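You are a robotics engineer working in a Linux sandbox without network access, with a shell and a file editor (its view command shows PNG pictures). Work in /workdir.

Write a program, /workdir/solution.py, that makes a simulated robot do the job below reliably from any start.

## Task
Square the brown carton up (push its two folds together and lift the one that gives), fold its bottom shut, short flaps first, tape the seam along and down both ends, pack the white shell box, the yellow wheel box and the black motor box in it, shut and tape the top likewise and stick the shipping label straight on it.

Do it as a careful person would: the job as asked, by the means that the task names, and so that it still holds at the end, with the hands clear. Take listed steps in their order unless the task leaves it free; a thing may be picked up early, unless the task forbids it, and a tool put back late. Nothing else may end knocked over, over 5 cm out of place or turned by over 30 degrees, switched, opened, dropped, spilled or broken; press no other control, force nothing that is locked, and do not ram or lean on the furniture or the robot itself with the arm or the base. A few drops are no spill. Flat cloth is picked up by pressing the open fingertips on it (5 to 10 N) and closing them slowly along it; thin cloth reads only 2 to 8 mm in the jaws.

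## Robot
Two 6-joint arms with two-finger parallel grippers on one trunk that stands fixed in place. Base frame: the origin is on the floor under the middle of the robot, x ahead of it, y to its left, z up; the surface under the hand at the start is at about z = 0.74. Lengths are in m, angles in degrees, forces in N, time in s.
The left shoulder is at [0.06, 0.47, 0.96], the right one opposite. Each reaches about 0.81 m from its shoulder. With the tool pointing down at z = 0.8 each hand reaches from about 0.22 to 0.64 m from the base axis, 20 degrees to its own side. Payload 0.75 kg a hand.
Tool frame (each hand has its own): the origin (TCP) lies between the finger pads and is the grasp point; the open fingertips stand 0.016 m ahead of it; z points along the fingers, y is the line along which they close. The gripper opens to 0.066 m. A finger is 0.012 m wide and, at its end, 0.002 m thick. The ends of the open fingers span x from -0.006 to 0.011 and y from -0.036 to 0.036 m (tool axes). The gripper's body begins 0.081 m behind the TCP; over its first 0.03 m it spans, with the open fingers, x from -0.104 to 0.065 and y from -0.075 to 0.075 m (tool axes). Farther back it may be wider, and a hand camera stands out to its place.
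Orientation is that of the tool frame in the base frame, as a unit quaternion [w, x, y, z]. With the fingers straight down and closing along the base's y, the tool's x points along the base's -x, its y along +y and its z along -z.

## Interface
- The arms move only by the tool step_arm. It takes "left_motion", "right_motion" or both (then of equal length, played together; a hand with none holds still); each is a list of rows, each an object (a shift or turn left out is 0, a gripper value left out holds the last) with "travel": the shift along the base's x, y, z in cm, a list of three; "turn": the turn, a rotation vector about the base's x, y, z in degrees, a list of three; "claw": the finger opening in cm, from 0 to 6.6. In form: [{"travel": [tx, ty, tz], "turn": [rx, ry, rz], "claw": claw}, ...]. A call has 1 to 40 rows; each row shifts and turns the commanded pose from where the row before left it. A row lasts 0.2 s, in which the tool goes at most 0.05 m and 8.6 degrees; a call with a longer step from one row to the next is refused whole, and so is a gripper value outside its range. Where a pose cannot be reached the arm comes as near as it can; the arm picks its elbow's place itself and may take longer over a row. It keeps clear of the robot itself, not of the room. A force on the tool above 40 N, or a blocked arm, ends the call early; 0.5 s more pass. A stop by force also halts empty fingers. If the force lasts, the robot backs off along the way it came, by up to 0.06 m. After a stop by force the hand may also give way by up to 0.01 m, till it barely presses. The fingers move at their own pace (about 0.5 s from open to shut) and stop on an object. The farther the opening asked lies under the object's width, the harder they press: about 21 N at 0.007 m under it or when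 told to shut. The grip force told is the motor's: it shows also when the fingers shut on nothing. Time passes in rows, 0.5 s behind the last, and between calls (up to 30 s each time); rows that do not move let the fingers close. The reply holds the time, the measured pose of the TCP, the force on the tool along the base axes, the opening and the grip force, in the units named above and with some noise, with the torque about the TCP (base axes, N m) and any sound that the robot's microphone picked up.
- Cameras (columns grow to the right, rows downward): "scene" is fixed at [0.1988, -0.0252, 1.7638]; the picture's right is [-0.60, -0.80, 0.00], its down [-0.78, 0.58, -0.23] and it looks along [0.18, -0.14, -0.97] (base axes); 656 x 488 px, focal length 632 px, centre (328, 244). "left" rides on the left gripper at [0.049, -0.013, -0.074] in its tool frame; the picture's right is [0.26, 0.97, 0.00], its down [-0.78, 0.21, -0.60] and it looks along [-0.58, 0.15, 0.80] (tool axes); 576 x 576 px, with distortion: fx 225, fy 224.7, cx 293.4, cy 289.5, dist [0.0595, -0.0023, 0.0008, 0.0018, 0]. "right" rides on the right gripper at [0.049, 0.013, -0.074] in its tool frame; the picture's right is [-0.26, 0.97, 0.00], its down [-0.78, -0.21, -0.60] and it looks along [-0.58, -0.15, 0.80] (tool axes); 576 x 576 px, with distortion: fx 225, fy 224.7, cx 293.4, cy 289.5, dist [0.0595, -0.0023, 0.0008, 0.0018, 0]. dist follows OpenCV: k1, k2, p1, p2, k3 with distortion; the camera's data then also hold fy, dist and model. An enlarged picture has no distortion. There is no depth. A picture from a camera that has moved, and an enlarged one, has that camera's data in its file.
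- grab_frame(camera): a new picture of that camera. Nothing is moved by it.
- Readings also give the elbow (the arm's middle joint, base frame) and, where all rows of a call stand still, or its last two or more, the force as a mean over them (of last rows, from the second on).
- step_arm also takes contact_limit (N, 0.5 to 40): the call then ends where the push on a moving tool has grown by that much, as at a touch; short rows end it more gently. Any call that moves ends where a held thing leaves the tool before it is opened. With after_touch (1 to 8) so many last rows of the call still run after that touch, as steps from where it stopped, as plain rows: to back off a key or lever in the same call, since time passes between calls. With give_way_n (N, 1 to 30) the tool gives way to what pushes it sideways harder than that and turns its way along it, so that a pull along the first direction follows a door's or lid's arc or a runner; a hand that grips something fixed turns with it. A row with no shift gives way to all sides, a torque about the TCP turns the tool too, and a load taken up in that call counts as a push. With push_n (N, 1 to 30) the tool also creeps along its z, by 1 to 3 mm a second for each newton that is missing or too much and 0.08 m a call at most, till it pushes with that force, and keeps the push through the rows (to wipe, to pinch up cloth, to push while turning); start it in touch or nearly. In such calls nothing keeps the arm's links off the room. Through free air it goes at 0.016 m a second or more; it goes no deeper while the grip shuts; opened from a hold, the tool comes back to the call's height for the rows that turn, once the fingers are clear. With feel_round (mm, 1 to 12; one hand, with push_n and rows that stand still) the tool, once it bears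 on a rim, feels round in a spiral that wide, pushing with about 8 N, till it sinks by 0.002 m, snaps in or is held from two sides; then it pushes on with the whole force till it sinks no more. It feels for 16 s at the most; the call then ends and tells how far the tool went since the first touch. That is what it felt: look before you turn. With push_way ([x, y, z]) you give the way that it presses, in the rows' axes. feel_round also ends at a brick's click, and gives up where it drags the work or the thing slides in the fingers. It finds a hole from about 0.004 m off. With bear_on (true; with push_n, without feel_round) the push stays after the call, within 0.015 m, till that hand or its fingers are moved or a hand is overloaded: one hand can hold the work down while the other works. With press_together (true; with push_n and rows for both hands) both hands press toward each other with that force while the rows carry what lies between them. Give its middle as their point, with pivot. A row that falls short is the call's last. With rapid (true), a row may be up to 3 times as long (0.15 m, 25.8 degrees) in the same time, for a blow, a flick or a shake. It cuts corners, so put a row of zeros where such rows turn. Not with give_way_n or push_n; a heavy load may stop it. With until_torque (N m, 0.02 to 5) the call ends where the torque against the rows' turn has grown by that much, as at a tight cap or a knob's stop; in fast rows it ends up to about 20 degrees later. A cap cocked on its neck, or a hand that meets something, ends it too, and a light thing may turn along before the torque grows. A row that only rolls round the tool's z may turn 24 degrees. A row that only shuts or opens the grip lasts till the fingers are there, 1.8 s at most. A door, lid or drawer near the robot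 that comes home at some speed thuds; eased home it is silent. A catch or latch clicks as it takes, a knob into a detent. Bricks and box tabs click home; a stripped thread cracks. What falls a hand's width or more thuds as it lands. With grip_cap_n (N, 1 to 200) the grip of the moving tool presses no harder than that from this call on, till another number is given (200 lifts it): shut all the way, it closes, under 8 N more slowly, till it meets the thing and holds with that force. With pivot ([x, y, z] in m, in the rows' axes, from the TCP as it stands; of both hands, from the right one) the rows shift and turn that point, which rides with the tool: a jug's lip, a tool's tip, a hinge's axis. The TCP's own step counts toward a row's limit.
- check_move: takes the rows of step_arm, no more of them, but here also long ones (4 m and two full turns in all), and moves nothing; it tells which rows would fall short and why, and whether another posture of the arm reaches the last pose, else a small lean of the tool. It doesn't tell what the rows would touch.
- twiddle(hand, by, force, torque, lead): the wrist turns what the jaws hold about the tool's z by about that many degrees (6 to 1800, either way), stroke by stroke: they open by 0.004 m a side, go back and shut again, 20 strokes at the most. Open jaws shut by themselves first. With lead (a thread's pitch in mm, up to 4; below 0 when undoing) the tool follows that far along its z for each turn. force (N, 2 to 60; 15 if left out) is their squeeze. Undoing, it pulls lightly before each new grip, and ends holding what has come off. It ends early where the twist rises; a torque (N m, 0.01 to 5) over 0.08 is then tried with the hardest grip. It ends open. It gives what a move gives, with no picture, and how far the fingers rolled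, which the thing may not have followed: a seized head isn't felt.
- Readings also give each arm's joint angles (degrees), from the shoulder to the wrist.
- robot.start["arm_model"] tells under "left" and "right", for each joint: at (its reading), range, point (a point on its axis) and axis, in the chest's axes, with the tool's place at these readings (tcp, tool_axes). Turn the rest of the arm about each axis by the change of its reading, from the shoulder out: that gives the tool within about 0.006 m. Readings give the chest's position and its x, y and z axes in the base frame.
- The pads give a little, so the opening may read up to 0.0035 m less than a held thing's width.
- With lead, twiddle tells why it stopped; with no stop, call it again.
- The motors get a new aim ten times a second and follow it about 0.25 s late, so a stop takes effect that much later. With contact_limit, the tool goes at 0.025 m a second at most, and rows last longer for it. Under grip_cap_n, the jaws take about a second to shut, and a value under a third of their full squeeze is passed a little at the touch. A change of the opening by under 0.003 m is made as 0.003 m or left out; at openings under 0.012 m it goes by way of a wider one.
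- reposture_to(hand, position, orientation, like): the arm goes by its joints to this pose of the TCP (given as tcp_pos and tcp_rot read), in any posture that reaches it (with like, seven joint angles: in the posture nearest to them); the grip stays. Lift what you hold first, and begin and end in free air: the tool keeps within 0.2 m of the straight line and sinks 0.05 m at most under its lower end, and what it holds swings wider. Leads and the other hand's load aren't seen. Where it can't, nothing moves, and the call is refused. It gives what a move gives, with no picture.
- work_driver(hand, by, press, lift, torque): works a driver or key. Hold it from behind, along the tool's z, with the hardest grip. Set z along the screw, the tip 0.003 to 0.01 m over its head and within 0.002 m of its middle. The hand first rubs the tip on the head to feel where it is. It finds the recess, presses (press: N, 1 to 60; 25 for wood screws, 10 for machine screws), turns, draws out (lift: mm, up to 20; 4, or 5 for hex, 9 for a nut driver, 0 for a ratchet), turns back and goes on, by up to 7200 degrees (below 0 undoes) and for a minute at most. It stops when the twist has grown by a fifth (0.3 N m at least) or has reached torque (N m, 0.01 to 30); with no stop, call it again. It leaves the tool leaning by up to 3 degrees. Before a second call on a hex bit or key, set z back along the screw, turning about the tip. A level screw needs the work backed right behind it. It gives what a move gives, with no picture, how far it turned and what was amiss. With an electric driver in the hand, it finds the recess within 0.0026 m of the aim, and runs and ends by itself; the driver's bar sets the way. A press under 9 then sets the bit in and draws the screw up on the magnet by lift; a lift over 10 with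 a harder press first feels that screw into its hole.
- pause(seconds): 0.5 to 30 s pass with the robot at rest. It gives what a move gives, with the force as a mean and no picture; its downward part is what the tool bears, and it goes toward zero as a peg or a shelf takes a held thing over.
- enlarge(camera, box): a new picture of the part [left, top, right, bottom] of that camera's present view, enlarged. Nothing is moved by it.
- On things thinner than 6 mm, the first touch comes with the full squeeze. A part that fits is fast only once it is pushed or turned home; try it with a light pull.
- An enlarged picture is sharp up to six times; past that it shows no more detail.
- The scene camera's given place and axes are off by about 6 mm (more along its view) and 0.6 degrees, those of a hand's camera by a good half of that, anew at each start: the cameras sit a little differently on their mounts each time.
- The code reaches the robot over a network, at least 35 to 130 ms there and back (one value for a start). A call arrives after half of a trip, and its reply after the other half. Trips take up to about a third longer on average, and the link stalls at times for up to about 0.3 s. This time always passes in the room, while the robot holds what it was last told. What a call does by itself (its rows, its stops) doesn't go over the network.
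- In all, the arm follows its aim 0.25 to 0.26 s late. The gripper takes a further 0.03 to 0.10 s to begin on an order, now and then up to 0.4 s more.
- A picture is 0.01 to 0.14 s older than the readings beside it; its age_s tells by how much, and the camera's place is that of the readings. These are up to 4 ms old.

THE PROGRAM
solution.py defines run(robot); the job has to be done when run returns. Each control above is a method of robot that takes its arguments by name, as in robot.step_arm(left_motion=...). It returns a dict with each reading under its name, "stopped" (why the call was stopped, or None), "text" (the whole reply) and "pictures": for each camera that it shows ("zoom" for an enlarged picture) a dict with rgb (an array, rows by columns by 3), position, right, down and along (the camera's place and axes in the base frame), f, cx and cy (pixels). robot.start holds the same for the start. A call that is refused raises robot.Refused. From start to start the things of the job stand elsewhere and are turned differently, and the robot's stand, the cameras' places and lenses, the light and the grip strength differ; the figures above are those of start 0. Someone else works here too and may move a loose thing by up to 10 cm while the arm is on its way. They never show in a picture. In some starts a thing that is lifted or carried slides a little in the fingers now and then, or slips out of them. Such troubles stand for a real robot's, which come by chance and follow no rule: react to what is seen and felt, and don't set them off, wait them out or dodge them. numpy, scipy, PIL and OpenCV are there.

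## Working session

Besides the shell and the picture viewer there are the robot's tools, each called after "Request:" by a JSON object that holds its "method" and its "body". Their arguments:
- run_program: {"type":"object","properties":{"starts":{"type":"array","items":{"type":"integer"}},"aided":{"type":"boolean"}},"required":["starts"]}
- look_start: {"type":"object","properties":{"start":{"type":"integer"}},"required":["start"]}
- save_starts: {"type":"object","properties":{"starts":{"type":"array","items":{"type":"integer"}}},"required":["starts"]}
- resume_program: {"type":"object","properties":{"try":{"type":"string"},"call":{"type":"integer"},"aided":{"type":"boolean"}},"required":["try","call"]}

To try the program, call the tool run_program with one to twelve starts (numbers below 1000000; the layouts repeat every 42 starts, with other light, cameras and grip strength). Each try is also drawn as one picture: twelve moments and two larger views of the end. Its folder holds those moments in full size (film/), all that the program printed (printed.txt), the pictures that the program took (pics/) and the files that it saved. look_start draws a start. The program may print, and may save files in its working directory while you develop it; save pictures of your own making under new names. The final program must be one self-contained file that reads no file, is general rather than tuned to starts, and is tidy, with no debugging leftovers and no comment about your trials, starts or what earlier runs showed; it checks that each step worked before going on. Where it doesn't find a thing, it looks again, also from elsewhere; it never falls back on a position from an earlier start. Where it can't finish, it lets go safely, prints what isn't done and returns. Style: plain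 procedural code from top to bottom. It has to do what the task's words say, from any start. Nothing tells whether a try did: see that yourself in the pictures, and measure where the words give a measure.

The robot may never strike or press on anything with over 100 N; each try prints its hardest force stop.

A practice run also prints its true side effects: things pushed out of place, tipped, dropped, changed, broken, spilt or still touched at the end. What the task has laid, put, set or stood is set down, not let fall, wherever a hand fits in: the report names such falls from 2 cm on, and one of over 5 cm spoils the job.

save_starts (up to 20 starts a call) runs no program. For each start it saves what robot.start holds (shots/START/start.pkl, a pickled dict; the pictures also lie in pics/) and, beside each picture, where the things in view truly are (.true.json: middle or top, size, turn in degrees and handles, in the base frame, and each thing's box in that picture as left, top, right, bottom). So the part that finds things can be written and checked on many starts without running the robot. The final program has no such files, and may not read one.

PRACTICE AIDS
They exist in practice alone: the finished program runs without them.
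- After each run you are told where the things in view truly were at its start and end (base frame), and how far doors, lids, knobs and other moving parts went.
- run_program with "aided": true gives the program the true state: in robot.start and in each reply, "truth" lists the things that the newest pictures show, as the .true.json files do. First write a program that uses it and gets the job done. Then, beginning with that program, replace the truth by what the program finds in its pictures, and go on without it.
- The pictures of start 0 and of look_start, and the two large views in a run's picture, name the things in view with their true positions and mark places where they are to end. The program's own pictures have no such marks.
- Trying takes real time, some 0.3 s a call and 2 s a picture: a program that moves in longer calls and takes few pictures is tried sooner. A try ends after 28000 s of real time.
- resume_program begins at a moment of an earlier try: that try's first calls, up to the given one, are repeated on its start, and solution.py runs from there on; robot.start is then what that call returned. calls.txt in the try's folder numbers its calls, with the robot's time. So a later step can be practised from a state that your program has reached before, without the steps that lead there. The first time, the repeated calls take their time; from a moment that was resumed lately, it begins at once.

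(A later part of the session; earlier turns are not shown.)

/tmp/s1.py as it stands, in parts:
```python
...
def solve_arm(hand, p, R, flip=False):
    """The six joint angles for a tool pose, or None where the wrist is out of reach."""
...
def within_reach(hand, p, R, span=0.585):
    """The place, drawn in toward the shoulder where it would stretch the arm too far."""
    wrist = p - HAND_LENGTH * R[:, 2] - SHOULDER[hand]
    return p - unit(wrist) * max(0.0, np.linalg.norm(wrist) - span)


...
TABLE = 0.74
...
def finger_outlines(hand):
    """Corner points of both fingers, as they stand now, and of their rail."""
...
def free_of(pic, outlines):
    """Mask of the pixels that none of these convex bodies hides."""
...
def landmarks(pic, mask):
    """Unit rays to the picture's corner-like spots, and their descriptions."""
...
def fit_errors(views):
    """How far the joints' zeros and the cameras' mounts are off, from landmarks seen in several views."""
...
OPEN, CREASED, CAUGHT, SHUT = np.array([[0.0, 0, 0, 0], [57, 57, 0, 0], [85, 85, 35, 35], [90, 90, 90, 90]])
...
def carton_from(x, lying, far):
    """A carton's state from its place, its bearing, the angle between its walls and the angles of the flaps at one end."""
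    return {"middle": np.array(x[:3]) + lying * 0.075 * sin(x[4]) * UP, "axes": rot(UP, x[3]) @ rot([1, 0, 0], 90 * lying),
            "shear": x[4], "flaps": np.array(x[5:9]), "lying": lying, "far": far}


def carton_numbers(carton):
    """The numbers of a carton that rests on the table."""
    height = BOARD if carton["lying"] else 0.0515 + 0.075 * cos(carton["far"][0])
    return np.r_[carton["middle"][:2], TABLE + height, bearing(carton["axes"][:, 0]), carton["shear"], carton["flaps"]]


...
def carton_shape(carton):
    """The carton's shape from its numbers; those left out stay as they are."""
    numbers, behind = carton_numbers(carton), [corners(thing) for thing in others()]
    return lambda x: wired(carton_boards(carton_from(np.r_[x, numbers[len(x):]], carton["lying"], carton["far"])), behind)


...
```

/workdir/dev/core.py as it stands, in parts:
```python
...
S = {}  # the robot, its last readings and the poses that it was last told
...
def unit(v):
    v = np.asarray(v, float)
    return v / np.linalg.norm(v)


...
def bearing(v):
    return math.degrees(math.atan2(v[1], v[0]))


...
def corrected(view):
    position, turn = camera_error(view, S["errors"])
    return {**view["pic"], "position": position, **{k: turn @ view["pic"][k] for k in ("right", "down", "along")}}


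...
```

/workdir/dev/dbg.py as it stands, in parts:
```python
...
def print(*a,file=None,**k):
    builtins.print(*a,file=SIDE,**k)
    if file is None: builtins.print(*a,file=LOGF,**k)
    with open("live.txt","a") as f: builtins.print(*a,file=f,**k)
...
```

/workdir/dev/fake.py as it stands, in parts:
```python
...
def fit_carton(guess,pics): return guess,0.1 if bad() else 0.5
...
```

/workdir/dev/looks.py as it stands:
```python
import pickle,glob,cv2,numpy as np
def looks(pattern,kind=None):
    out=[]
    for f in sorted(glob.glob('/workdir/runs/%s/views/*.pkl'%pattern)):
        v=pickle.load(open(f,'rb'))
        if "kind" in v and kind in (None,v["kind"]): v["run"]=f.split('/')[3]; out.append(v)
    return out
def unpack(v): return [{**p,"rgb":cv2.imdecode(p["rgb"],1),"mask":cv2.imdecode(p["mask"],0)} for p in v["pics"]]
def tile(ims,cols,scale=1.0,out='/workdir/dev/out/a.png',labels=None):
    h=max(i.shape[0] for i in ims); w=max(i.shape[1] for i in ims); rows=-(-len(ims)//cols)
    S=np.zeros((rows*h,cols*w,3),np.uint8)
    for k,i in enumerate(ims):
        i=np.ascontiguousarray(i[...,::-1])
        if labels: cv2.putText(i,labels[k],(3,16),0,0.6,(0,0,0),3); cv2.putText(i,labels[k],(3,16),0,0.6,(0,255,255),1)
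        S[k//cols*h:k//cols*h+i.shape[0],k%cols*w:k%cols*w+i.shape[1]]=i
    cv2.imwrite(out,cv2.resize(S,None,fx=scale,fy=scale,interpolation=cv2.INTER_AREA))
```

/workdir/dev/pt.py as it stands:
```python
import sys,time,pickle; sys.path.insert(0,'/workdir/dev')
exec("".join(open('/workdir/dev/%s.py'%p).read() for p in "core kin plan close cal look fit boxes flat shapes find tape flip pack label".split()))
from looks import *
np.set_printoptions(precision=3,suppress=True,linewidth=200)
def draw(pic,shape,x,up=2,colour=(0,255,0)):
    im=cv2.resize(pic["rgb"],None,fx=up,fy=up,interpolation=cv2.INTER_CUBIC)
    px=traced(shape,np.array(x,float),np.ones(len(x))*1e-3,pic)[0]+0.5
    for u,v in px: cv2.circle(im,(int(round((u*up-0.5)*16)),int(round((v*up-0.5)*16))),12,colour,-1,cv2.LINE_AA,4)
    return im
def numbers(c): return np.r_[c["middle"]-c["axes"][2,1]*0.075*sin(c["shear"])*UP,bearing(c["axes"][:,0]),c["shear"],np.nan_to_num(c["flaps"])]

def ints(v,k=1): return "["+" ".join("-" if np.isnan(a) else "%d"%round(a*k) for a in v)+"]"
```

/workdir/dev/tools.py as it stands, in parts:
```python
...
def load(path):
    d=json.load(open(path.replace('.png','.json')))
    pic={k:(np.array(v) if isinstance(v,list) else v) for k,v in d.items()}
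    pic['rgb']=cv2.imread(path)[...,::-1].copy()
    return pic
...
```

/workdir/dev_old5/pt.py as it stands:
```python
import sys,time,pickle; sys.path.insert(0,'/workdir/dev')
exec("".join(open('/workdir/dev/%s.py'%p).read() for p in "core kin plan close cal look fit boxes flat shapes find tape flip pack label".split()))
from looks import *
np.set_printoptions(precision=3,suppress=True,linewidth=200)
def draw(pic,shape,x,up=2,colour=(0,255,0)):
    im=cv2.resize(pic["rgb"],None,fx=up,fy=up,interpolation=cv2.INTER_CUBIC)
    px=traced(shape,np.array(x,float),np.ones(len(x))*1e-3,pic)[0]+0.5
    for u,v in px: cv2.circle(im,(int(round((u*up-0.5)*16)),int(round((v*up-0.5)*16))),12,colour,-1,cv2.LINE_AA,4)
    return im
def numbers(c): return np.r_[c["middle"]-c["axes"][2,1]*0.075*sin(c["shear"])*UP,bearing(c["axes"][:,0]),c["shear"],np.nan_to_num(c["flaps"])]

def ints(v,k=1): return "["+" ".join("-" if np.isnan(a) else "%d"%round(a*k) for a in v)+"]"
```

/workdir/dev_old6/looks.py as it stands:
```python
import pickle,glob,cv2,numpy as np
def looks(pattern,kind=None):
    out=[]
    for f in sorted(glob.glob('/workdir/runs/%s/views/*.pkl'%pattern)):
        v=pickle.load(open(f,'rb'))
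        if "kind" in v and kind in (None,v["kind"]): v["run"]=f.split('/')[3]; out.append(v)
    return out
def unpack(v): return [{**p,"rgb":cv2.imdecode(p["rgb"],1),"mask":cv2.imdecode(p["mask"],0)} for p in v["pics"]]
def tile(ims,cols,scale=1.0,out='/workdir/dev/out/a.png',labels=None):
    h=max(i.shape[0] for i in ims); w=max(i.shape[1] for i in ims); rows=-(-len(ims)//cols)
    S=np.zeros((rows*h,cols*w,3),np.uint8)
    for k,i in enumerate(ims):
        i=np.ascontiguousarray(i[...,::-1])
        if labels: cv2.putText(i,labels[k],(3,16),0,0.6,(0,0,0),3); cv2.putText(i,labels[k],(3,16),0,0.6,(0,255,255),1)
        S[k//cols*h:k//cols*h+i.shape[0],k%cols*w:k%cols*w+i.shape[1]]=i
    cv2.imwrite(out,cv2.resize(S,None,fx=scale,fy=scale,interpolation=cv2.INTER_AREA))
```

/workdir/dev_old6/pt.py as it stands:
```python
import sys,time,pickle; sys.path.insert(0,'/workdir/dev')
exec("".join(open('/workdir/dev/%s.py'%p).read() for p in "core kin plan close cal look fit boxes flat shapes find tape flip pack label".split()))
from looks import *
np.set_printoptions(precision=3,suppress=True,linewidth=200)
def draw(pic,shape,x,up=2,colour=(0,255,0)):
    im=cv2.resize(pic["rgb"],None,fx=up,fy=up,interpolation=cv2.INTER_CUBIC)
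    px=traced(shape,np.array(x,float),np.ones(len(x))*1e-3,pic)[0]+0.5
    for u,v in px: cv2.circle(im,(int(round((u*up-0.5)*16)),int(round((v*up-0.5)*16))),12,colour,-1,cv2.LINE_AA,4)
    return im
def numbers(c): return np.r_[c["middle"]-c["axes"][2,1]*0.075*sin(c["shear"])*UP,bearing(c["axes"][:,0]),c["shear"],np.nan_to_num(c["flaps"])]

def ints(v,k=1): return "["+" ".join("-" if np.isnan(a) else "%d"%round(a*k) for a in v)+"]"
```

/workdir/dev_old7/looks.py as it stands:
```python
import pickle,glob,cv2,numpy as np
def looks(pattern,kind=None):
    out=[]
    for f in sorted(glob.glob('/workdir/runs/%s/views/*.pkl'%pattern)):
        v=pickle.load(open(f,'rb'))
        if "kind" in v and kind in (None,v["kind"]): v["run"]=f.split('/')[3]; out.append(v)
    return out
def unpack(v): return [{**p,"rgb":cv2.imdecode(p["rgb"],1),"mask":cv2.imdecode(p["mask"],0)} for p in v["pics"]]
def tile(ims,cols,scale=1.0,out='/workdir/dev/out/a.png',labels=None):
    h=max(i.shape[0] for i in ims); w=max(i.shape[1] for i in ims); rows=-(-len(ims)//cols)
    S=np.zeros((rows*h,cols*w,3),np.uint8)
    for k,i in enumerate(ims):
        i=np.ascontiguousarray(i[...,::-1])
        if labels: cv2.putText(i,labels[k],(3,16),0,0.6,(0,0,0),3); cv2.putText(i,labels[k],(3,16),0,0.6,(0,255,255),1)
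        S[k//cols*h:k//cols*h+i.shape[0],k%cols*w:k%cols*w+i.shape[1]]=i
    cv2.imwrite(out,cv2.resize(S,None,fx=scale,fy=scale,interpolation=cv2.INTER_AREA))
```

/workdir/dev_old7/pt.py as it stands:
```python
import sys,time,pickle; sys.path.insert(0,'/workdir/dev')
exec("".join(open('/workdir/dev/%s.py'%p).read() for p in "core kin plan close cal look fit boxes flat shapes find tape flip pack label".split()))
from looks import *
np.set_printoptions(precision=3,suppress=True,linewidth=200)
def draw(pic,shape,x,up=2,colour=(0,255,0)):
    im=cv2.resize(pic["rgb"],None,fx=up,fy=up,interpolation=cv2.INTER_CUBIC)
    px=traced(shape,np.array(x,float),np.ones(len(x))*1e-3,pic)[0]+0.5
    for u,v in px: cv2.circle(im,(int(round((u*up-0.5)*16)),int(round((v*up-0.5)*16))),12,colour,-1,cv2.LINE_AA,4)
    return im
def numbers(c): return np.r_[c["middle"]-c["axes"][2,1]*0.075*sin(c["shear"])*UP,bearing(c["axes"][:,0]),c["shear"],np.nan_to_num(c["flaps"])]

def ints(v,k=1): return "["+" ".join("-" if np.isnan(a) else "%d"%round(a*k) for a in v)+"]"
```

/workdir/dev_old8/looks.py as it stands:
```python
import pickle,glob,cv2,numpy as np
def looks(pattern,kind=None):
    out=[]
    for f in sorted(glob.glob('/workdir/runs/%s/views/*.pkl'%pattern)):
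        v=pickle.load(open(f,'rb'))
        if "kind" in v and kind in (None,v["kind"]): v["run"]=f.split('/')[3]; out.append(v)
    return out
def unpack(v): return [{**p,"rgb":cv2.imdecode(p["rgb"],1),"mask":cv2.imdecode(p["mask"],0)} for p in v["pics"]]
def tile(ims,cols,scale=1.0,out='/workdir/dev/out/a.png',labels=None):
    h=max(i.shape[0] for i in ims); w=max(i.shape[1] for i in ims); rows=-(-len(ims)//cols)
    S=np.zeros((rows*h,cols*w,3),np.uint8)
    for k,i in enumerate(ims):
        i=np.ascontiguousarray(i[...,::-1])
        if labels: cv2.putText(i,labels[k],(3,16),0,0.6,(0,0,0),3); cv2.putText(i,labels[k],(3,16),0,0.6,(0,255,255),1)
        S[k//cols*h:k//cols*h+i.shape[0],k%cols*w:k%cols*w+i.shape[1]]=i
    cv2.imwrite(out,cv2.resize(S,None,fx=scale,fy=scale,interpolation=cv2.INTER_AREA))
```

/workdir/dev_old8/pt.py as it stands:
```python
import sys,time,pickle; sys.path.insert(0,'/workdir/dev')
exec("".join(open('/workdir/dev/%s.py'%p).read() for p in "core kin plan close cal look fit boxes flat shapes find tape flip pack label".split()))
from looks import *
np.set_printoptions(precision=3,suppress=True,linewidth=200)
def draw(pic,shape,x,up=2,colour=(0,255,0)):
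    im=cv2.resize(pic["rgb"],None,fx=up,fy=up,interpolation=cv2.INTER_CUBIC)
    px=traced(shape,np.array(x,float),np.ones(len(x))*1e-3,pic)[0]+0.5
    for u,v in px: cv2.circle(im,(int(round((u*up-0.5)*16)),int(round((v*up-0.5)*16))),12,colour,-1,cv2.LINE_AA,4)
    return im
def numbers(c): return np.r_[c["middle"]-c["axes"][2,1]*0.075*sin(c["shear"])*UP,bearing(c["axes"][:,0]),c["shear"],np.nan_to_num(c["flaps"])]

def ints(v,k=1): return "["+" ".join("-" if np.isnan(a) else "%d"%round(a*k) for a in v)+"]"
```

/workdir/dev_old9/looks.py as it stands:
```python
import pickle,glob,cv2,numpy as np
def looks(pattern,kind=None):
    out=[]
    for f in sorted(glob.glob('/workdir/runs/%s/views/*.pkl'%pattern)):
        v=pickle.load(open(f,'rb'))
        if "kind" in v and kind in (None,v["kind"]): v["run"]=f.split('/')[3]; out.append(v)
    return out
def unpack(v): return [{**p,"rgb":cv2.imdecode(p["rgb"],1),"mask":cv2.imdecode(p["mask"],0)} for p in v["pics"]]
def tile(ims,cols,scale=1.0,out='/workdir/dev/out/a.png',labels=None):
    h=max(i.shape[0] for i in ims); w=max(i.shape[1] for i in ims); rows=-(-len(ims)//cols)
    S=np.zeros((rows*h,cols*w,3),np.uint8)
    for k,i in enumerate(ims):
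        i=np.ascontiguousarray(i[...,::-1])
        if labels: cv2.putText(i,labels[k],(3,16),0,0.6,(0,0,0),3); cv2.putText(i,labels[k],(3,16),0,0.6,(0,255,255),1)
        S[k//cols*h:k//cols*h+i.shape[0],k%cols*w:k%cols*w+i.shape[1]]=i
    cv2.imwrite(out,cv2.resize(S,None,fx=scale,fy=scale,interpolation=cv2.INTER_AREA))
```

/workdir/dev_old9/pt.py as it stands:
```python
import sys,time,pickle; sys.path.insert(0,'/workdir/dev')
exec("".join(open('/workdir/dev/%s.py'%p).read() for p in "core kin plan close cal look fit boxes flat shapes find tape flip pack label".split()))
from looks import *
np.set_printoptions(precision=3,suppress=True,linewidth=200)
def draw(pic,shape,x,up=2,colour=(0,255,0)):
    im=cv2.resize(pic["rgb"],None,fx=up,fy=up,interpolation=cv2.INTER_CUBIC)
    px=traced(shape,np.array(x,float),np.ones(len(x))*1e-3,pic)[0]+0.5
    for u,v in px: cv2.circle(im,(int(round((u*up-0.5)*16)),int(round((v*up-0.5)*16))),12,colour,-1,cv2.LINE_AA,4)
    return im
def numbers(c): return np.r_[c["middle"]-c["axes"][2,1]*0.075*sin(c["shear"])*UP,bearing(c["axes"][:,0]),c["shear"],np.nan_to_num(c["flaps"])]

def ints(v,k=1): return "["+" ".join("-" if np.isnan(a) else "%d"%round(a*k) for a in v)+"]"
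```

View /workdir/runs/141_start117/film.png

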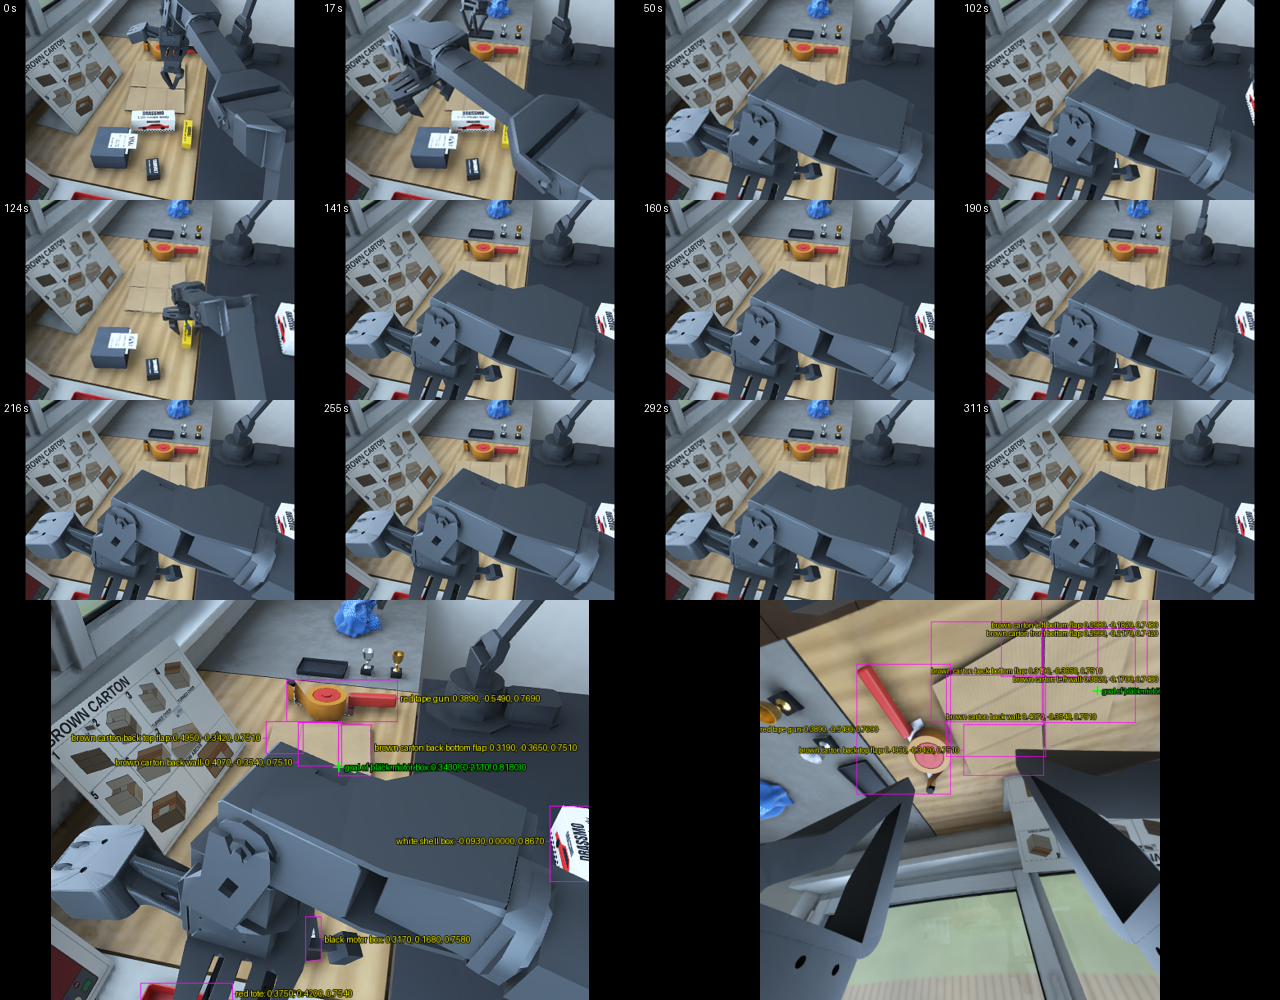

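View /workdir/runs/141_start128/film.png

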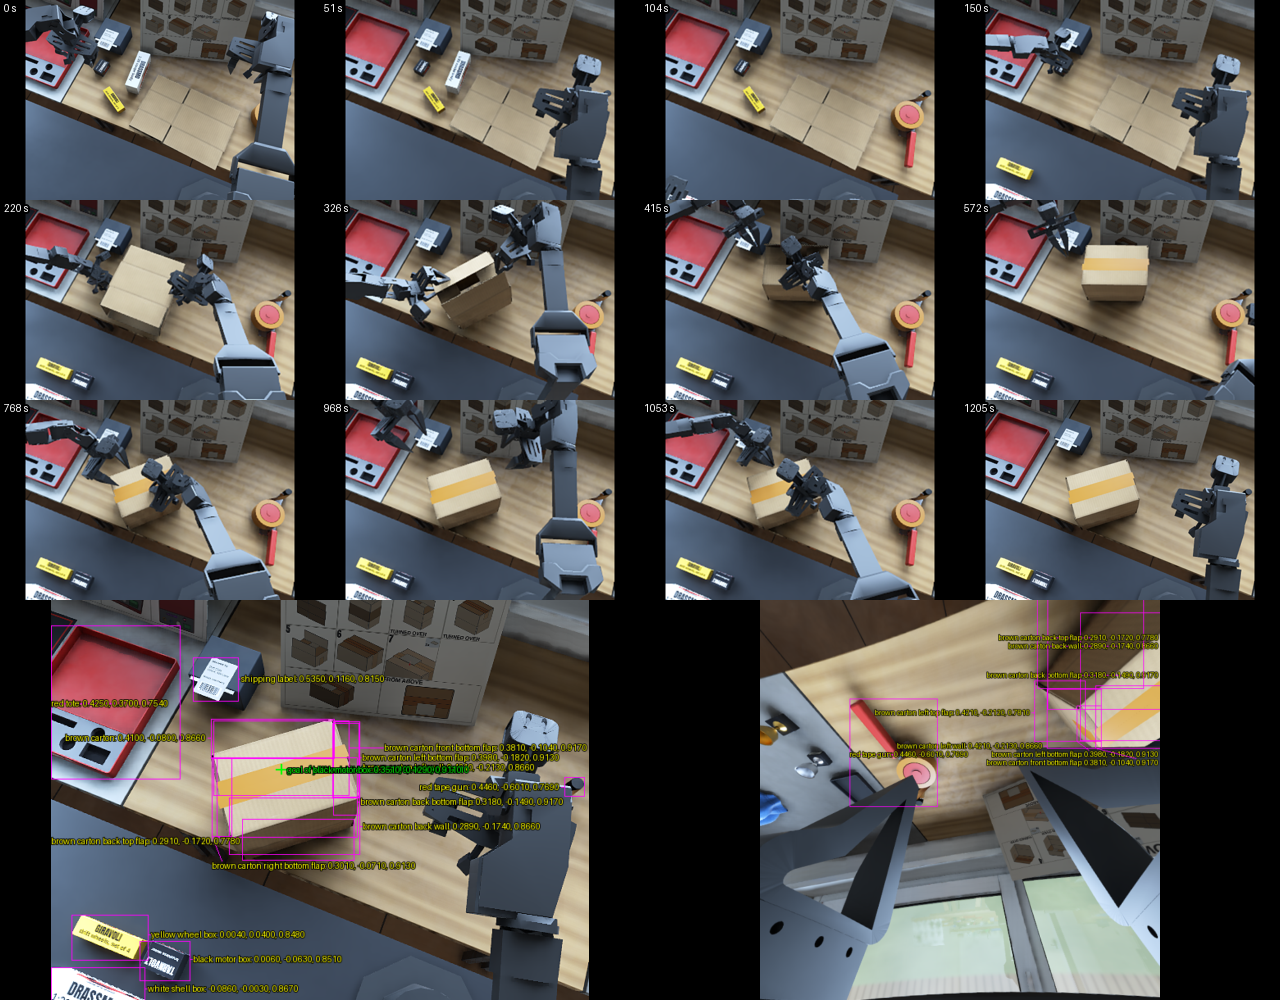

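```bash
cd /workdir; python3 - <<'E'
import glob,os,collections,time
R=collections.defaultdict(list)
for d in glob.glob('runs/*_start*'):
    try: R[int(d[5:8])].append((os.path.getmtime(d+'/solution.py'),[l for l in open(d+'/calls.txt')]))
    except Exception as e: pass
ks=sorted(R)
for a,b in zip(ks,ks[1:]):
    n=[len(c) for _,c in R[a]]
    if max(n)>350 and a>95: print(a,len(n),"max",max(n),"sum",sum(n),"until next %.0f min"%((min(t for t,_ in R[b])-min(t for t,_ in R[a]))/60), "aided" if 0 else "")
E
awk '$4=="grab_frame"{printf "%s ", $2}' runs/141_start128/calls.txt | tr ' ' '\n' | awk '$1>560 && $1<1000' | tr '\n' ' '; ls runs/141_start128/pics/*.png | tail -120 | head -70 | xargs -n1 basename | tr '\n' ' '
```

```text
96 1 max 572 sum 572 until next 6 min 
101 8 max 351 sum 1874 until next 27 min 
120 1 max 361 sum 361 until next 14 min 
121 6 max 890 sum 3303 until next 90 min 
122 4 max 926 sum 3055 until next 77 min 
124 1 max 399 sum 399 until next 10 min 
127 1 max 704 sum 704 until next 48 min 
128 11 max 942 sum 7626 until next 64 min 
129 11 max 721 sum 6790 until next 48 min 
132 11 max 1060 sum 6915 until next 63 min 
140 11 max 922 sum 7409 until next 62 min 
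568.4 581.9 582.0 615.4 615.6 653.5 657.1 667.6 667.8 682.0 682.2 704.9 705.0 729.8 733.4 737.9 741.5 778.7 782.3 789.9 790.0 809.0 809.1 835.2 835.4 866.9 870.5 874.2 877.8 916.8 920.5 928.5 928.7 945.0 945.2 969.0 969.1 999.8 000_left.png 000_right.png 000_scene.png 002_left.png 003_right.png 005_left.png 007_right.png 009_left.png 010_right.png 013_left.png 014_right.png 016_left.png 017_right.png 020_left.png 021_right.png 023_left.png 024_right.png 027_left.png 028_right.png 030_left.png 031_right.png 032_scene.png 033_zoom.png 040_scene.png 041_left.png 042_right.png 046_right.png 058_right.png 062_right.png 075_right.png 080_left.png 093_left.png 097_left.png 098_right.png 114_left.png 115_right.png 136_left.png 137_right.png 156_left.png 157_right.png 167_left.png 168_right.png 188_right.png 191_right.png 194_right.png 201_left.png 202_right.png 222_left.png 223_right.png 251_right.png 254_right.png 259_right.png 271_right.png 275_right.png 277_right.png 279_right.png 285_right.png 293_right.png 295_right.png 301_right.png 305_right.png 309_right.png 314_right.png 319_right.png 322_right.png 339_right.png 345_left.png 346_right.png 360_left.png 361_right.png 
```

```bash
cd /workdir; python3 - <<'E'
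import sys,glob,cv2; sys.path.insert(0,'dev')
from looks import tile
f=[x for x in sorted(glob.glob('runs/141_start128/pics/*.png')) if int(x.split('/')[-1][:3])>=339]
print(len(f),[x.split('/')[-1][:-4] for x in f[:30]])
f=f[:20]; tile([cv2.imread(x)[...,::-1] for x in f],5,0.46,labels=[x.split('/')[-1][:-4] for x in f])
f=[x for x in sorted(glob.glob('runs/141_start117/pics/*.png')) if int(x.split('/')[-1][:3])>=50][:8]
tile([cv2.imread(x)[...,::-1] for x in f],4,0.55,out='dev/out/b.png',labels=[x.split('/')[-1][:-4] for x in f])
E
sed -n '/^def travel/,/^def rest/p;/^def room/,/^def /p' solution.py | head -90
```

```text
53 ['339_right', '345_left', '346_right', '360_left', '361_right', '389_right', '392_right', '397_left', '398_right', '402_left', '403_right', '407_left', '408_right', '413_scene', '416_right', '420_right', '423_right', '450_right', '453_right', '458_left', '459_right', '464_left', '465_right', '468_left', '469_right', '474_scene', '477_right', '480_right', '483_right', '511_right']
def room(place, things, table=True):
    """The least gap between a hand, at a pose and opening, and these things."""
    p, R, width = place
    points = p + np.vstack([filled(body) for body in hand_bodies(width)]) @ R.T
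    return min(points[:, 2].min() - TABLE if table else 1, *(distance_to(thing, points).min() for thing in [PLATFORM, *things]))


def ease(hand, p, R):
def travel(goals, height=1.0):
    """Takes the hands up, over whatever stands on the table, and down to these poses."""
    def above(hand, p, R, *_):
        return within_reach(hand, level(p, max(p[2], height)), R), R

    rises = {hand: above(hand, *S["aim"][hand]) for hand in goals}
    untrim(*goals)
    claw = {hand: goal[2] for hand, goal in goals.items() if len(goal) > 2}
    ways = {hand: [rises[hand]] + swing_way(hand, rises[hand], above(hand, *goal)) + [goal[:2]] for hand, goal in goals.items()}
    stopped = follow(ways, claw=claw, speed=0.22, spin=42)
    if not stopped:
        settle(*goals)
    return stopped


def rest(*hands):
```

View /workdir/dev/out/a.png

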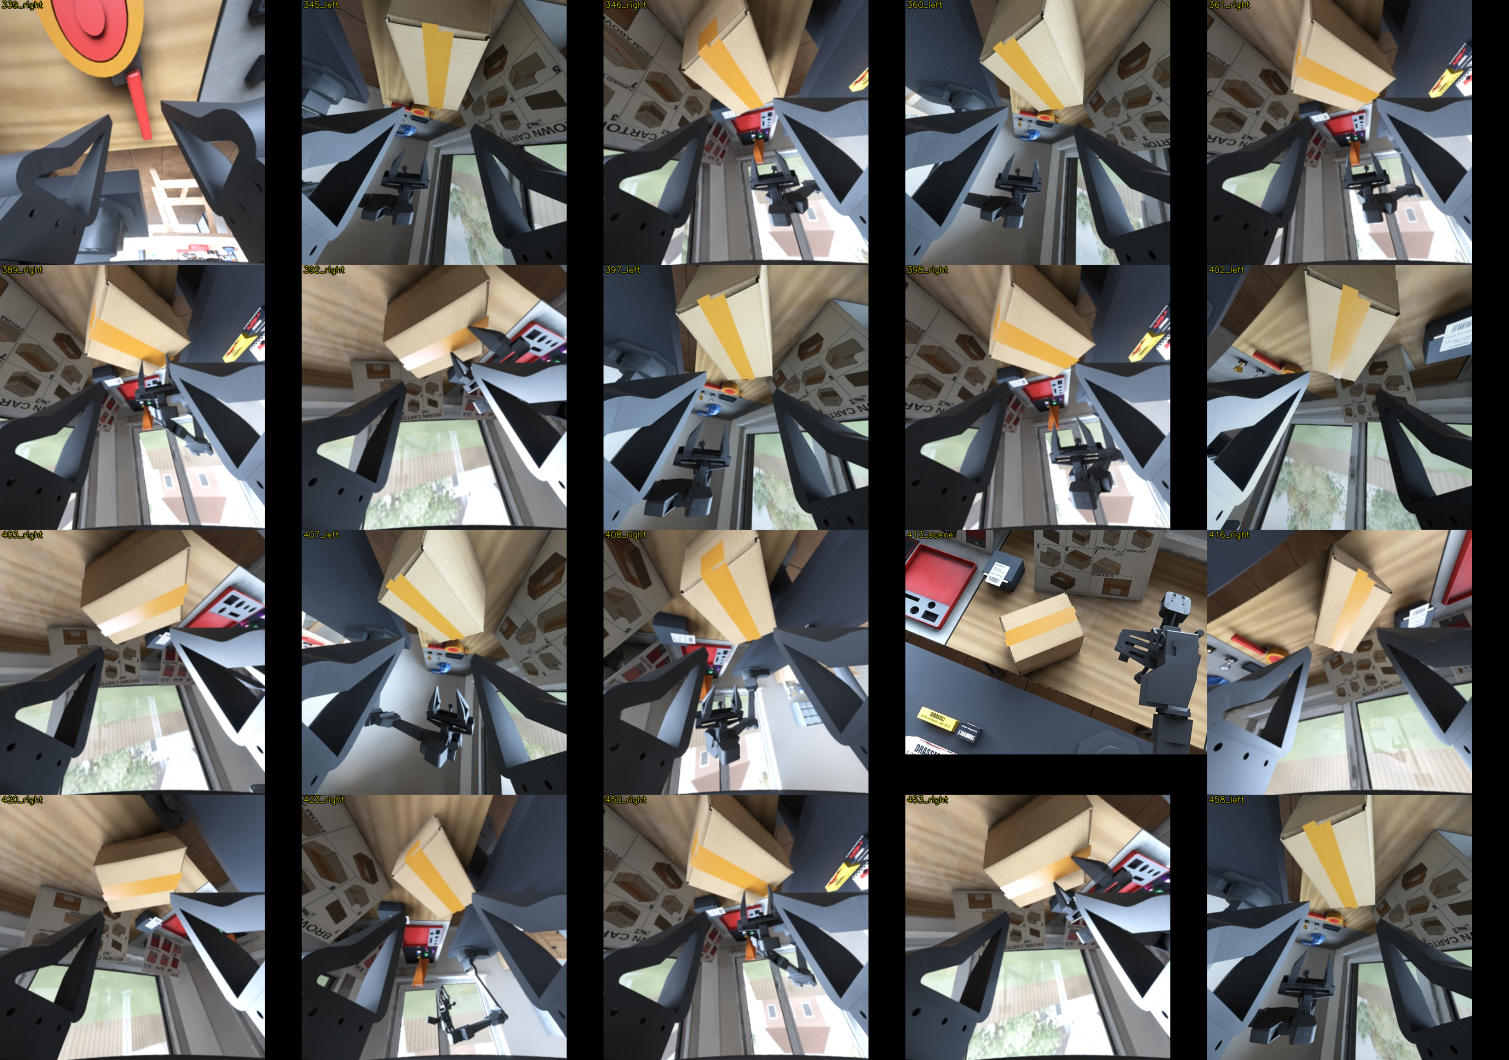

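View /workdir/dev/out/b.png

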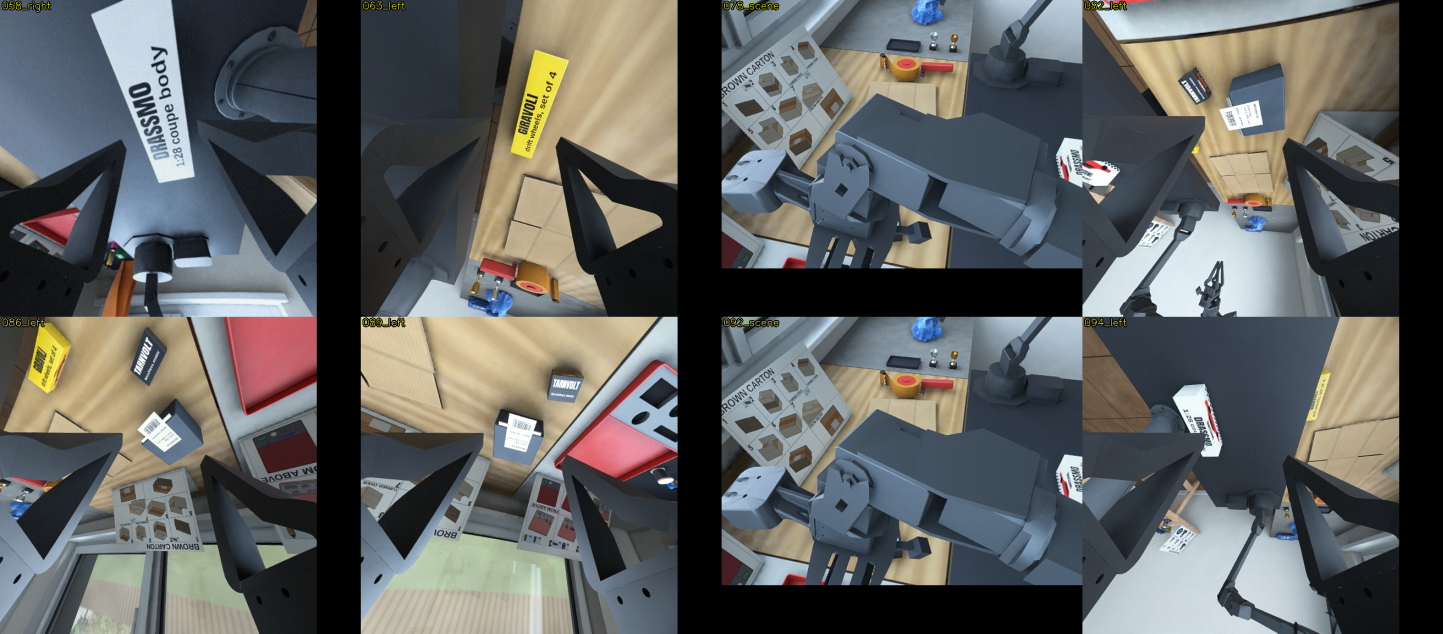

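```bash
cd /workdir; cat runs/141_start128/pics/389_right.json | tr -d ' \n' | cut -c1-900; echo; cat dev/look.py; sed -n '/^def calibrate/,$p' dev/cal.py; sed -n '/^def slide/,/^def /p' dev/flip.py | head -30
```

```text
{"position":[0.3576,-0.3446,1.14],"right":[-0.9745,0.2092,0.0809],"down":[0.1668,0.4349,0.8849],"along":[0.1499,0.8758,-0.4588],"f":225.0,"cx":293.4,"cy":289.5,"fy":224.7,"dist":[0.0595,-0.0023,0.0008,0.0018,0],"model":"radial","age_s":0.022}



CAMERA = np.array([0.049, 0.0, -0.074])  # in the tool's axes


def viewpoint(hand, target, side, distance, slope):
    """A pose from which the hand's camera sees a point clear of the fingers, from about that bearing."""
    def pose_from(turn, flatter):
        R = slant(side + turn + 180, slope + flatter - 12)
        return target + distance * (sin(slope + flatter) * heading(side + turn) + cos(slope + flatter) * UP) - R @ CAMERA, R, 0.066

    def worth(choice):
        return min(0.6, ease(hand, *pose_from(*choice)[:2])) - abs(choice[0]) / 200 - choice[1] / 80

    return pose_from(*max(itertools.product(range(-180, 180, 10), (0, 8, 16, 24)), key=worth))


def sight(camera):
    """A new picture, with a mask of what the robot doesn't hide in it."""
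    pic = picture(camera)
    return {**pic, "mask": free_of(pic, robot_outlines(camera))}


def robot_outlines(camera):
    outlines = [] if camera == "scene" else finger_outlines(camera)
    for hand in set(HANDS) - {camera}:
        p, R = pose(hand)
        outlines += [p + (1.1 * body - 0.1 * body.mean(0)) @ R.T for body in hand_bodies(opening(hand))]
        knots = [p - HAND_LENGTH * R[:, 2], np.array(S["last"][hand + "_elbow"]), SHOULDER[hand]]
        cube = block(*[(-0.045, 0.045)] * 3)
        outlines += [np.vstack([one + cube, two + cube]) for one, two in zip(knots, knots[1:])]
    return outlines


def look(target, distance, slope=42, height=1.05, **sides):
    """Pictures of a point, taken by these hands from these bearings."""
    travel({hand: viewpoint(hand, target, side, distance, slope) for hand, side in sides.items()}, height)
    return [sight(hand) for hand in sides]
def calibrate():
    """Looks at the table from many sides, and learns from that how far the arms' readings are off."""
    views = []
    for x, y, z, toward, tilt, roll in LOOKOUTS:
        goals = {"right": (np.array([x, y, z]), slant(toward, tilt, roll)),
                 "left": (np.array([x, -y, z]), slant(-toward, tilt, -roll))}
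        follow({hand: swing_way(hand, S["aim"][hand], goal) for hand, goal in goals.items()}, speed=0.22, spin=42)
        for hand in HANDS:
            views.append(raw_view(hand))
            views[-1]["mask"] = free_of(views[-1]["pic"], finger_outlines(hand))
    pics = len(views)
    views.append(raw_view("scene"))
    middle = project(views[-1]["pic"], [0.42, 0, TABLE])
    corner = np.clip(middle - [164, 122], 0, [328, 244])
    views.append(raw_view("scene", [*corner, *(corner + [328, 244])]))
    for view in views:
        view["rays"], view["looks"] = landmarks(view["pic"], view.setdefault("mask", free_of(view["pic"], [])))
    S["errors"] = fit_errors(views)
    for hand in HANDS:
        S["aim"][hand], S["bent"][hand] = pose(hand), None
    return [{**corrected(view), "mask": view["mask"]} for view in views[:pics]]
def slide(middle, seam, goal, turned):
    """Slides the standing carton over the table to another place and bearing."""
    clasp(middle, seam, squeeze=7)
    follow(both(*[clasping(middle + (goal - middle) * share, unit(seam + (turned - seam) * share), 0, 7, 0, 0)
                  for share in (0.25, 0.5, 0.75, 1)]), speed=0.04, spin=15)
    unclasp(goal, turned)


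def lay_over(middle, seam, goal):
```

```bash
cd /workdir; sed -n '/^def read_pose/,/^def begin/p' dev/core.py; grep -n "def view" -A22 dev/*.py | grep -v dbg | cut -c1-170 | head -40; grep -n "def corrected" -A14 dev/core.py dev/cal.py dev/kin.py | cut -c1-170; sed -n '/^def fold_caught_flaps/,/^def /p' dev/close.py
```

```text
def read_pose(hand):
    w, x, y, z = S["last"][hand + "_tcp_rot"]
    return np.array(S["last"][hand + "_tcp_pos"]), Rotation.from_quat([x, y, z, w]).as_matrix()


def pose(hand):
    """The true pose of a tool: the reading, corrected for the errors of the joints' zeros."""
    (p, R), (q, Q) = arm_pose(hand, joints(hand)), arm_pose(hand, joints(hand) + S["errors"][hand][6:])
    position, axes = read_pose(hand)
    return q + Q @ R.T @ (position - p), Q @ R.T @ axes


def opening(hand):
    return S["last"][hand + "_opening"]


def joints(hand):
    return np.delete(S["last"][hand + "_joint angles"], 2)


def begin(robot):
dev/look.py:6:def viewpoint(hand, target, side, distance, slope):
dev/look.py-7-    """A pose from which the hand's camera sees a point clear of the fingers, from about that bearing."""
dev/look.py-8-    def pose_from(turn, flatter):
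dev/look.py-9-        R = slant(side + turn + 180, slope + flatter - 12)
dev/look.py-10-        return target + distance * (sin(slope + flatter) * heading(side + turn) + cos(slope + flatter) * UP) - R @ CAMERA, R, 0.066
dev/look.py-11-
dev/look.py-12-    def worth(choice):
dev/look.py-13-        return min(0.6, ease(hand, *pose_from(*choice)[:2])) - abs(choice[0]) / 200 - choice[1] / 80
dev/look.py-14-
dev/look.py-15-    return pose_from(*max(itertools.product(range(-180, 180, 10), (0, 8, 16, 24)), key=worth))
dev/look.py-16-
dev/look.py-17-
dev/look.py-18-def sight(camera):
dev/look.py-19-    """A new picture, with a mask of what the robot doesn't hide in it."""
dev/look.py-20-    pic = picture(camera)
dev/look.py-21-    return {**pic, "mask": free_of(pic, robot_outlines(camera))}
dev/look.py-22-
dev/look.py-23-
dev/look.py-24-def robot_outlines(camera):
dev/look.py-25-    outlines = [] if camera == "scene" else finger_outlines(camera)
dev/look.py-26-    for hand in set(HANDS) - {camera}:
dev/look.py-27-        p, R = pose(hand)
dev/look.py-28-        outlines += [p + (1.1 * body - 0.1 * body.mean(0)) @ R.T for body in hand_bodies(opening(hand))]
dev/core.py:196:def corrected(view):
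dev/core.py-197-    position, turn = camera_error(view, S["errors"])
dev/core.py-198-    return {**view["pic"], "position": position, **{k: turn @ view["pic"][k] for k in ("right", "down", "along")}}
dev/core.py-199-
dev/core.py-200-
dev/core.py-201-def picture(camera, box=None):
dev/core.py-202-    return corrected(raw_view(camera, box))
dev/core.py-203-
dev/core.py-204-
dev/core.py-205-def project(pic, points):
dev/core.py-206-    d = np.asarray(points, float) - pic["position"]
dev/core.py-207-    depth = np.maximum(d @ pic["along"], 1e-3)
dev/core.py-208-    x, y = d @ pic["right"] / depth, d @ pic["down"] / depth
dev/core.py-209-    if "dist" in pic:
dev/core.py-210-        k1, k2, p1, p2, k3 = pic["dist"]
def fold_caught_flaps(rim, seam):
    """Folds long flaps down that lie over the short ones already; the left hand first keeps the carton from being pushed away."""
    out = across(seam)
    brace = fingertip(rim + (WIDTH + 0.013) * out - 0.008 * UP, slant(bearing(seam) - 50, 42), out, 0.004)
    travel({"left": lifted(brace, 0.02 * out)}, rim[2] + 0.13)
    follow({"left": [brace]}, speed=0.06)
    fold_long_flap("right", rim, seam)
    shift("left", 0.04 * out + 0.08 * UP)
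    fold_long_flap("left", rim, seam)
```

```bash
cd /workdir; sed -n '/^def raw_view/,/^def corrected/p' dev/core.py; grep -n "^def " dev/kin.py; sed -n '/^def joints_for/,/^def /p;/^def posture/,/^def /p' dev/kin.py | head -50; grep -n "def finger_outlines" -A12 dev/cal.py; grep -n "def fit_errors" -A8 dev/cal.py; grep -n "def arm_pose" -A14 dev/*.py | head -20| cut -c1-170; ls runs/141_start128/pics/*.png | tail -24 | xargs -n1 basename | tr '\n' ' '
```

```text
def raw_view(camera, box=None):
    """A new picture, or an enlarged part of one, with the camera's place as it is told."""
    if box is None:
        pic = note(S["robot"].grab_frame(camera=camera))["pictures"][camera]
    else:
        pic = note(S["robot"].enlarge(camera=camera, box=[int(v) for v in box]))["pictures"]["zoom"]
    pic = {key: np.array(value) if isinstance(value, list) else value for key, value in pic.items()}
    return {"camera": camera, "pic": pic, "joints": None if camera == "scene" else joints(camera)}


def corrected(view):
10:def solve_arm(hand, p, R, flip=False):
32:def within_reach(hand, p, R, span=0.585):
38:def arm_pose(hand, q):
49:def exerting(hand, p, R, *loads):
3:def finger_outlines(hand):
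4-    """Corner points of both fingers, as they stand now, and of their rail."""
5-    p, R = pose(hand)
6-    outlines = []
7-    for side in (1, -1):
8-        corners = [[x * half, side * (opening(hand) / 2 + out), 0.018 - back] for x in (1, -1)
9-                   for back, half, outs in ((0, 0.009, (-0.002, 0.004)), (0.06, 0.029, (-0.002, 0.026)),
10-                                            (0.085, 0.029, (-0.002, 0.026))) for out in outs]
11-        outlines.append(p + np.array(corners) @ R.T)
12-    return outlines + [p + block((-0.02, 0.02), (-0.08, 0.08), (-0.07, -0.066)) @ R.T]
13-
14-
15-def free_of(pic, outlines):
85:def fit_errors(views):
86-    """How far the joints' zeros and the cameras' mounts are off, from landmarks seen in several views."""
87-    first, second, a, b = pair_up(views)
88-    mount, arm = [0.002] * 3 + [0.25] * 3, [2.0, 1.5, 1.5, 3.0, 3.0, 3.0]
89-    spread = np.array((mount + arm) * 2 + [0.006] * 3 + [0.5] * 3 + ([0.0005] * 3 + [0.08] * 3) * len(views))
90-
91-    def errors(x):
92-        return dict(zip(HANDS + ("scene",), np.split((x * spread)[:30], [12, 24])))
93-
dev/kin.py:38:def arm_pose(hand, q):
dev/kin.py-39-    side = 1 if hand == "right" else -1
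dev/kin.py-40-    pan = side * q[0]
dev/kin.py-41-    upper, fore = math.radians(90 - UPPER_BEND - q[1]), math.radians(90 - q[1] - q[2])
dev/kin.py-42-    out = UPPER_ARM * math.cos(upper) + FOREARM * math.cos(fore)
dev/kin.py-43-    up = UPPER_ARM * math.sin(upper) + FOREARM * math.sin(fore)
dev/kin.py-44-    R = (rot(UP, pan) @ rot([0, 1, 0], -math.degrees(fore)) @ rot([1, 0, 0], side * q[3]) @ rot([0, 1, 0], q[4])
dev/kin.py-45-         @ rot([1, 0, 0], side * q[5]) @ rot([0, 1, 0], 90))
dev/kin.py-46-    return SHOULDER[hand] + out * heading(pan) + up * UP + HAND_LENGTH * R[:, 2], R
dev/kin.py-47-
dev/kin.py-48-
dev/kin.py-49-def exerting(hand, p, R, *loads):
dev/kin.py-50-    """The pose to aim at, so that the soft arm stands at this one while it exerts forces at points (tool axes)."""
dev/kin.py-51-    q = solve_arm(hand, p, R, flipped(hand))
dev/kin.py-52-    if q is None:
511_right.png 514_right.png 519_left.png 520_right.png 524_left.png 525_right.png 529_left.png 530_right.png 534_scene.png 538_right.png 542_right.png 545_right.png 573_right.png 576_right.png 581_left.png 582_right.png 586_left.png 587_right.png 591_left.png 592_right.png 596_scene.png 600_right.png 603_right.png 606_right.png 
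```

```bash
cd /workdir; cat > /tmp/r128.py <<'E'
exec(open('/workdir/dev/pt.py').read())
import json,os
D='/workdir/runs/141_start128/pics/'
def raw(name):
    cam=name[4:]; pic={k:np.array(v) if isinstance(v,list) else v for k,v in json.load(open(D+name+'.json')).items()}
    pic["rgb"]=cv2.imread(D+name+'.png')[...,::-1].copy()
    if cam in("scene","zoom"): return {"camera":"scene","pic":pic,"joints":None,"mask":free_of(pic,[])}
    s=1 if cam=="left" else -1
    C=np.column_stack([unit([0.26*s,0.97,0]),unit([-0.78,0.21*s,-0.6]),unit([-0.58,0.15*s,0.8])])
    R=Rotation.from_matrix(np.column_stack([pic["right"],pic["down"],pic["along"]])@np.linalg.inv(C)).as_matrix(); p=pic["position"]-R@[0.049,-0.013*s,-0.074]
    q=solve_arm(cam,p,R); 
    if q is None: q=solve_arm(cam,within_reach(cam,p,R),R)
    g=globals(); g["pose"]=lambda h:(p,R); g["opening"]=lambda h:0.066
    return {"camera":cam,"pic":pic,"joints":np.array(q),"mask":free_of(pic,finger_outlines(cam))}
names=sorted(f[:-4] for f in os.listdir(D) if f.endswith('.png'))
if not os.path.exists('/tmp/err128.pkl'):
    views=[raw(n) for n in names if 1<=int(n[:3])<=33]
    for v in views: v["rays"],v["looks"]=landmarks(v["pic"],v["mask"])
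    pickle.dump(fit_errors(views),open('/tmp/err128.pkl','wb'))
S["errors"]=pickle.load(open('/tmp/err128.pkl','rb')); S["things"]={}
def P(*ns): return [{**corrected(v),"mask":v["mask"]} for v in (raw(next(x for x in names if int(x[:3])==n)) for n in ns)]
def show(c,q): return "%s %.1f th%.0f %s q%.2f"%(ints(c["middle"],1e3),bearing(c["axes"][:,0]),c["shear"],ints(c["flaps"]),q)
E
cat > /tmp/t1.py <<'E'
exec(open('/tmp/r128.py').read())
print({k:np.round(v,3) for k,v in S["errors"].items()})
ims=[]
for ns,xy,yaw in (((345,346),(.37,-.13),-30),((360,361),(.352,-.13),-48),((389,392),(.352,-.13),-48),((397,398),(.351,-.129),-50),((397,398,402,403,407,408),(.351,-.129),-50),((573,576),(.351,-.129),-50),((586,587),(.351,-.129),-50)):
    pics=P(*ns); out=[]
    for fl in (SHUT,[90,90,90,45],CAUGHT):
        g=carton_from([*xy,TABLE+0.1265,yaw,90,*fl],False,OPEN); c,q=fit_carton(g,pics); out.append(show(c,q))
        if fl is SHUT: ims+=[draw(p,carton_shape(c),carton_numbers(c),up=1)[:300] for p in pics[-2:]]
    print(ns," | ".join(out),flush=True)
tile(ims,4,0.66)
E
timeout 200 python3 /tmp/t1.py 2>&1 | tail -14
```

```text
{'left': array([ 0.001, -0.002,  0.004, -0.069, -0.398,  0.027, -0.023, -0.121,  0.253,  2.445, -2.419, -1.466]), 'right': array([-0.003, -0.002, -0.002, -0.153,  0.186,  0.015, -1.852, -0.288,  0.289,  3.701,  0.561, -0.727]), 'scene': array([ 0.002,  0.006, -0.004,  0.393, -0.492, -0.339])}
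(345, 346) [354 -161 867] -42.1 th88 [90 91 90 90] q0.05 | [357 -164 867] -42.2 th92 [90 90 90 49] q0.05 | [342 -145 869] -26.4 th95 [85 82 31 36] q0.06
(360, 361) [369 -147 867] -44.6 th88 [90 90 90 90] q0.27 | [369 -145 871] -44.5 th88 [89 89 91 52] q0.26 | [369 -145 870] -44.7 th88 [84 84 26 51] q0.26
(389, 392) [367 -144 865] -44.7 th87 [90 90 88 90] q0.27 | [369 -145 863] -44.6 th88 [90 90 89 42] q0.29 | [367 -145 866] -44.7 th87 [82 79 35 27] q0.25
(397, 398) [367 -142 867] -46.0 th87 [90 90 91 89] q0.24 | [367 -142 867] -46.0 th88 [90 90 90 40] q0.23 | [362 -140 873] -45.7 th91 [84 84 33 44] q0.22
(397, 398, 402, 403, 407, 408) [367 -142 867] -45.7 th87 [90 90 90 89] q0.25 | [367 -142 867] -45.7 th87 [90 90 91 47] q0.24 | [365 -143 870] -46.0 th88 [84 81 32 37] q0.18
(573, 576) [354 -134 865] -49.0 th87 [90 90 89 89] q0.28 | [356 -135 863] -48.9 th88 [90 90 89 31] q0.31 | [352 -132 865] -48.9 th90 [79 80 31 27] q0.23
(586, 587) [351 -129 865] -50.2 th87 [90 89 89 89] q0.33 | [352 -129 864] -50.2 th87 [90 90 89 41] q0.33 | [352 -129 865] -50.2 th87 [85 79 27 41] q0.23
```

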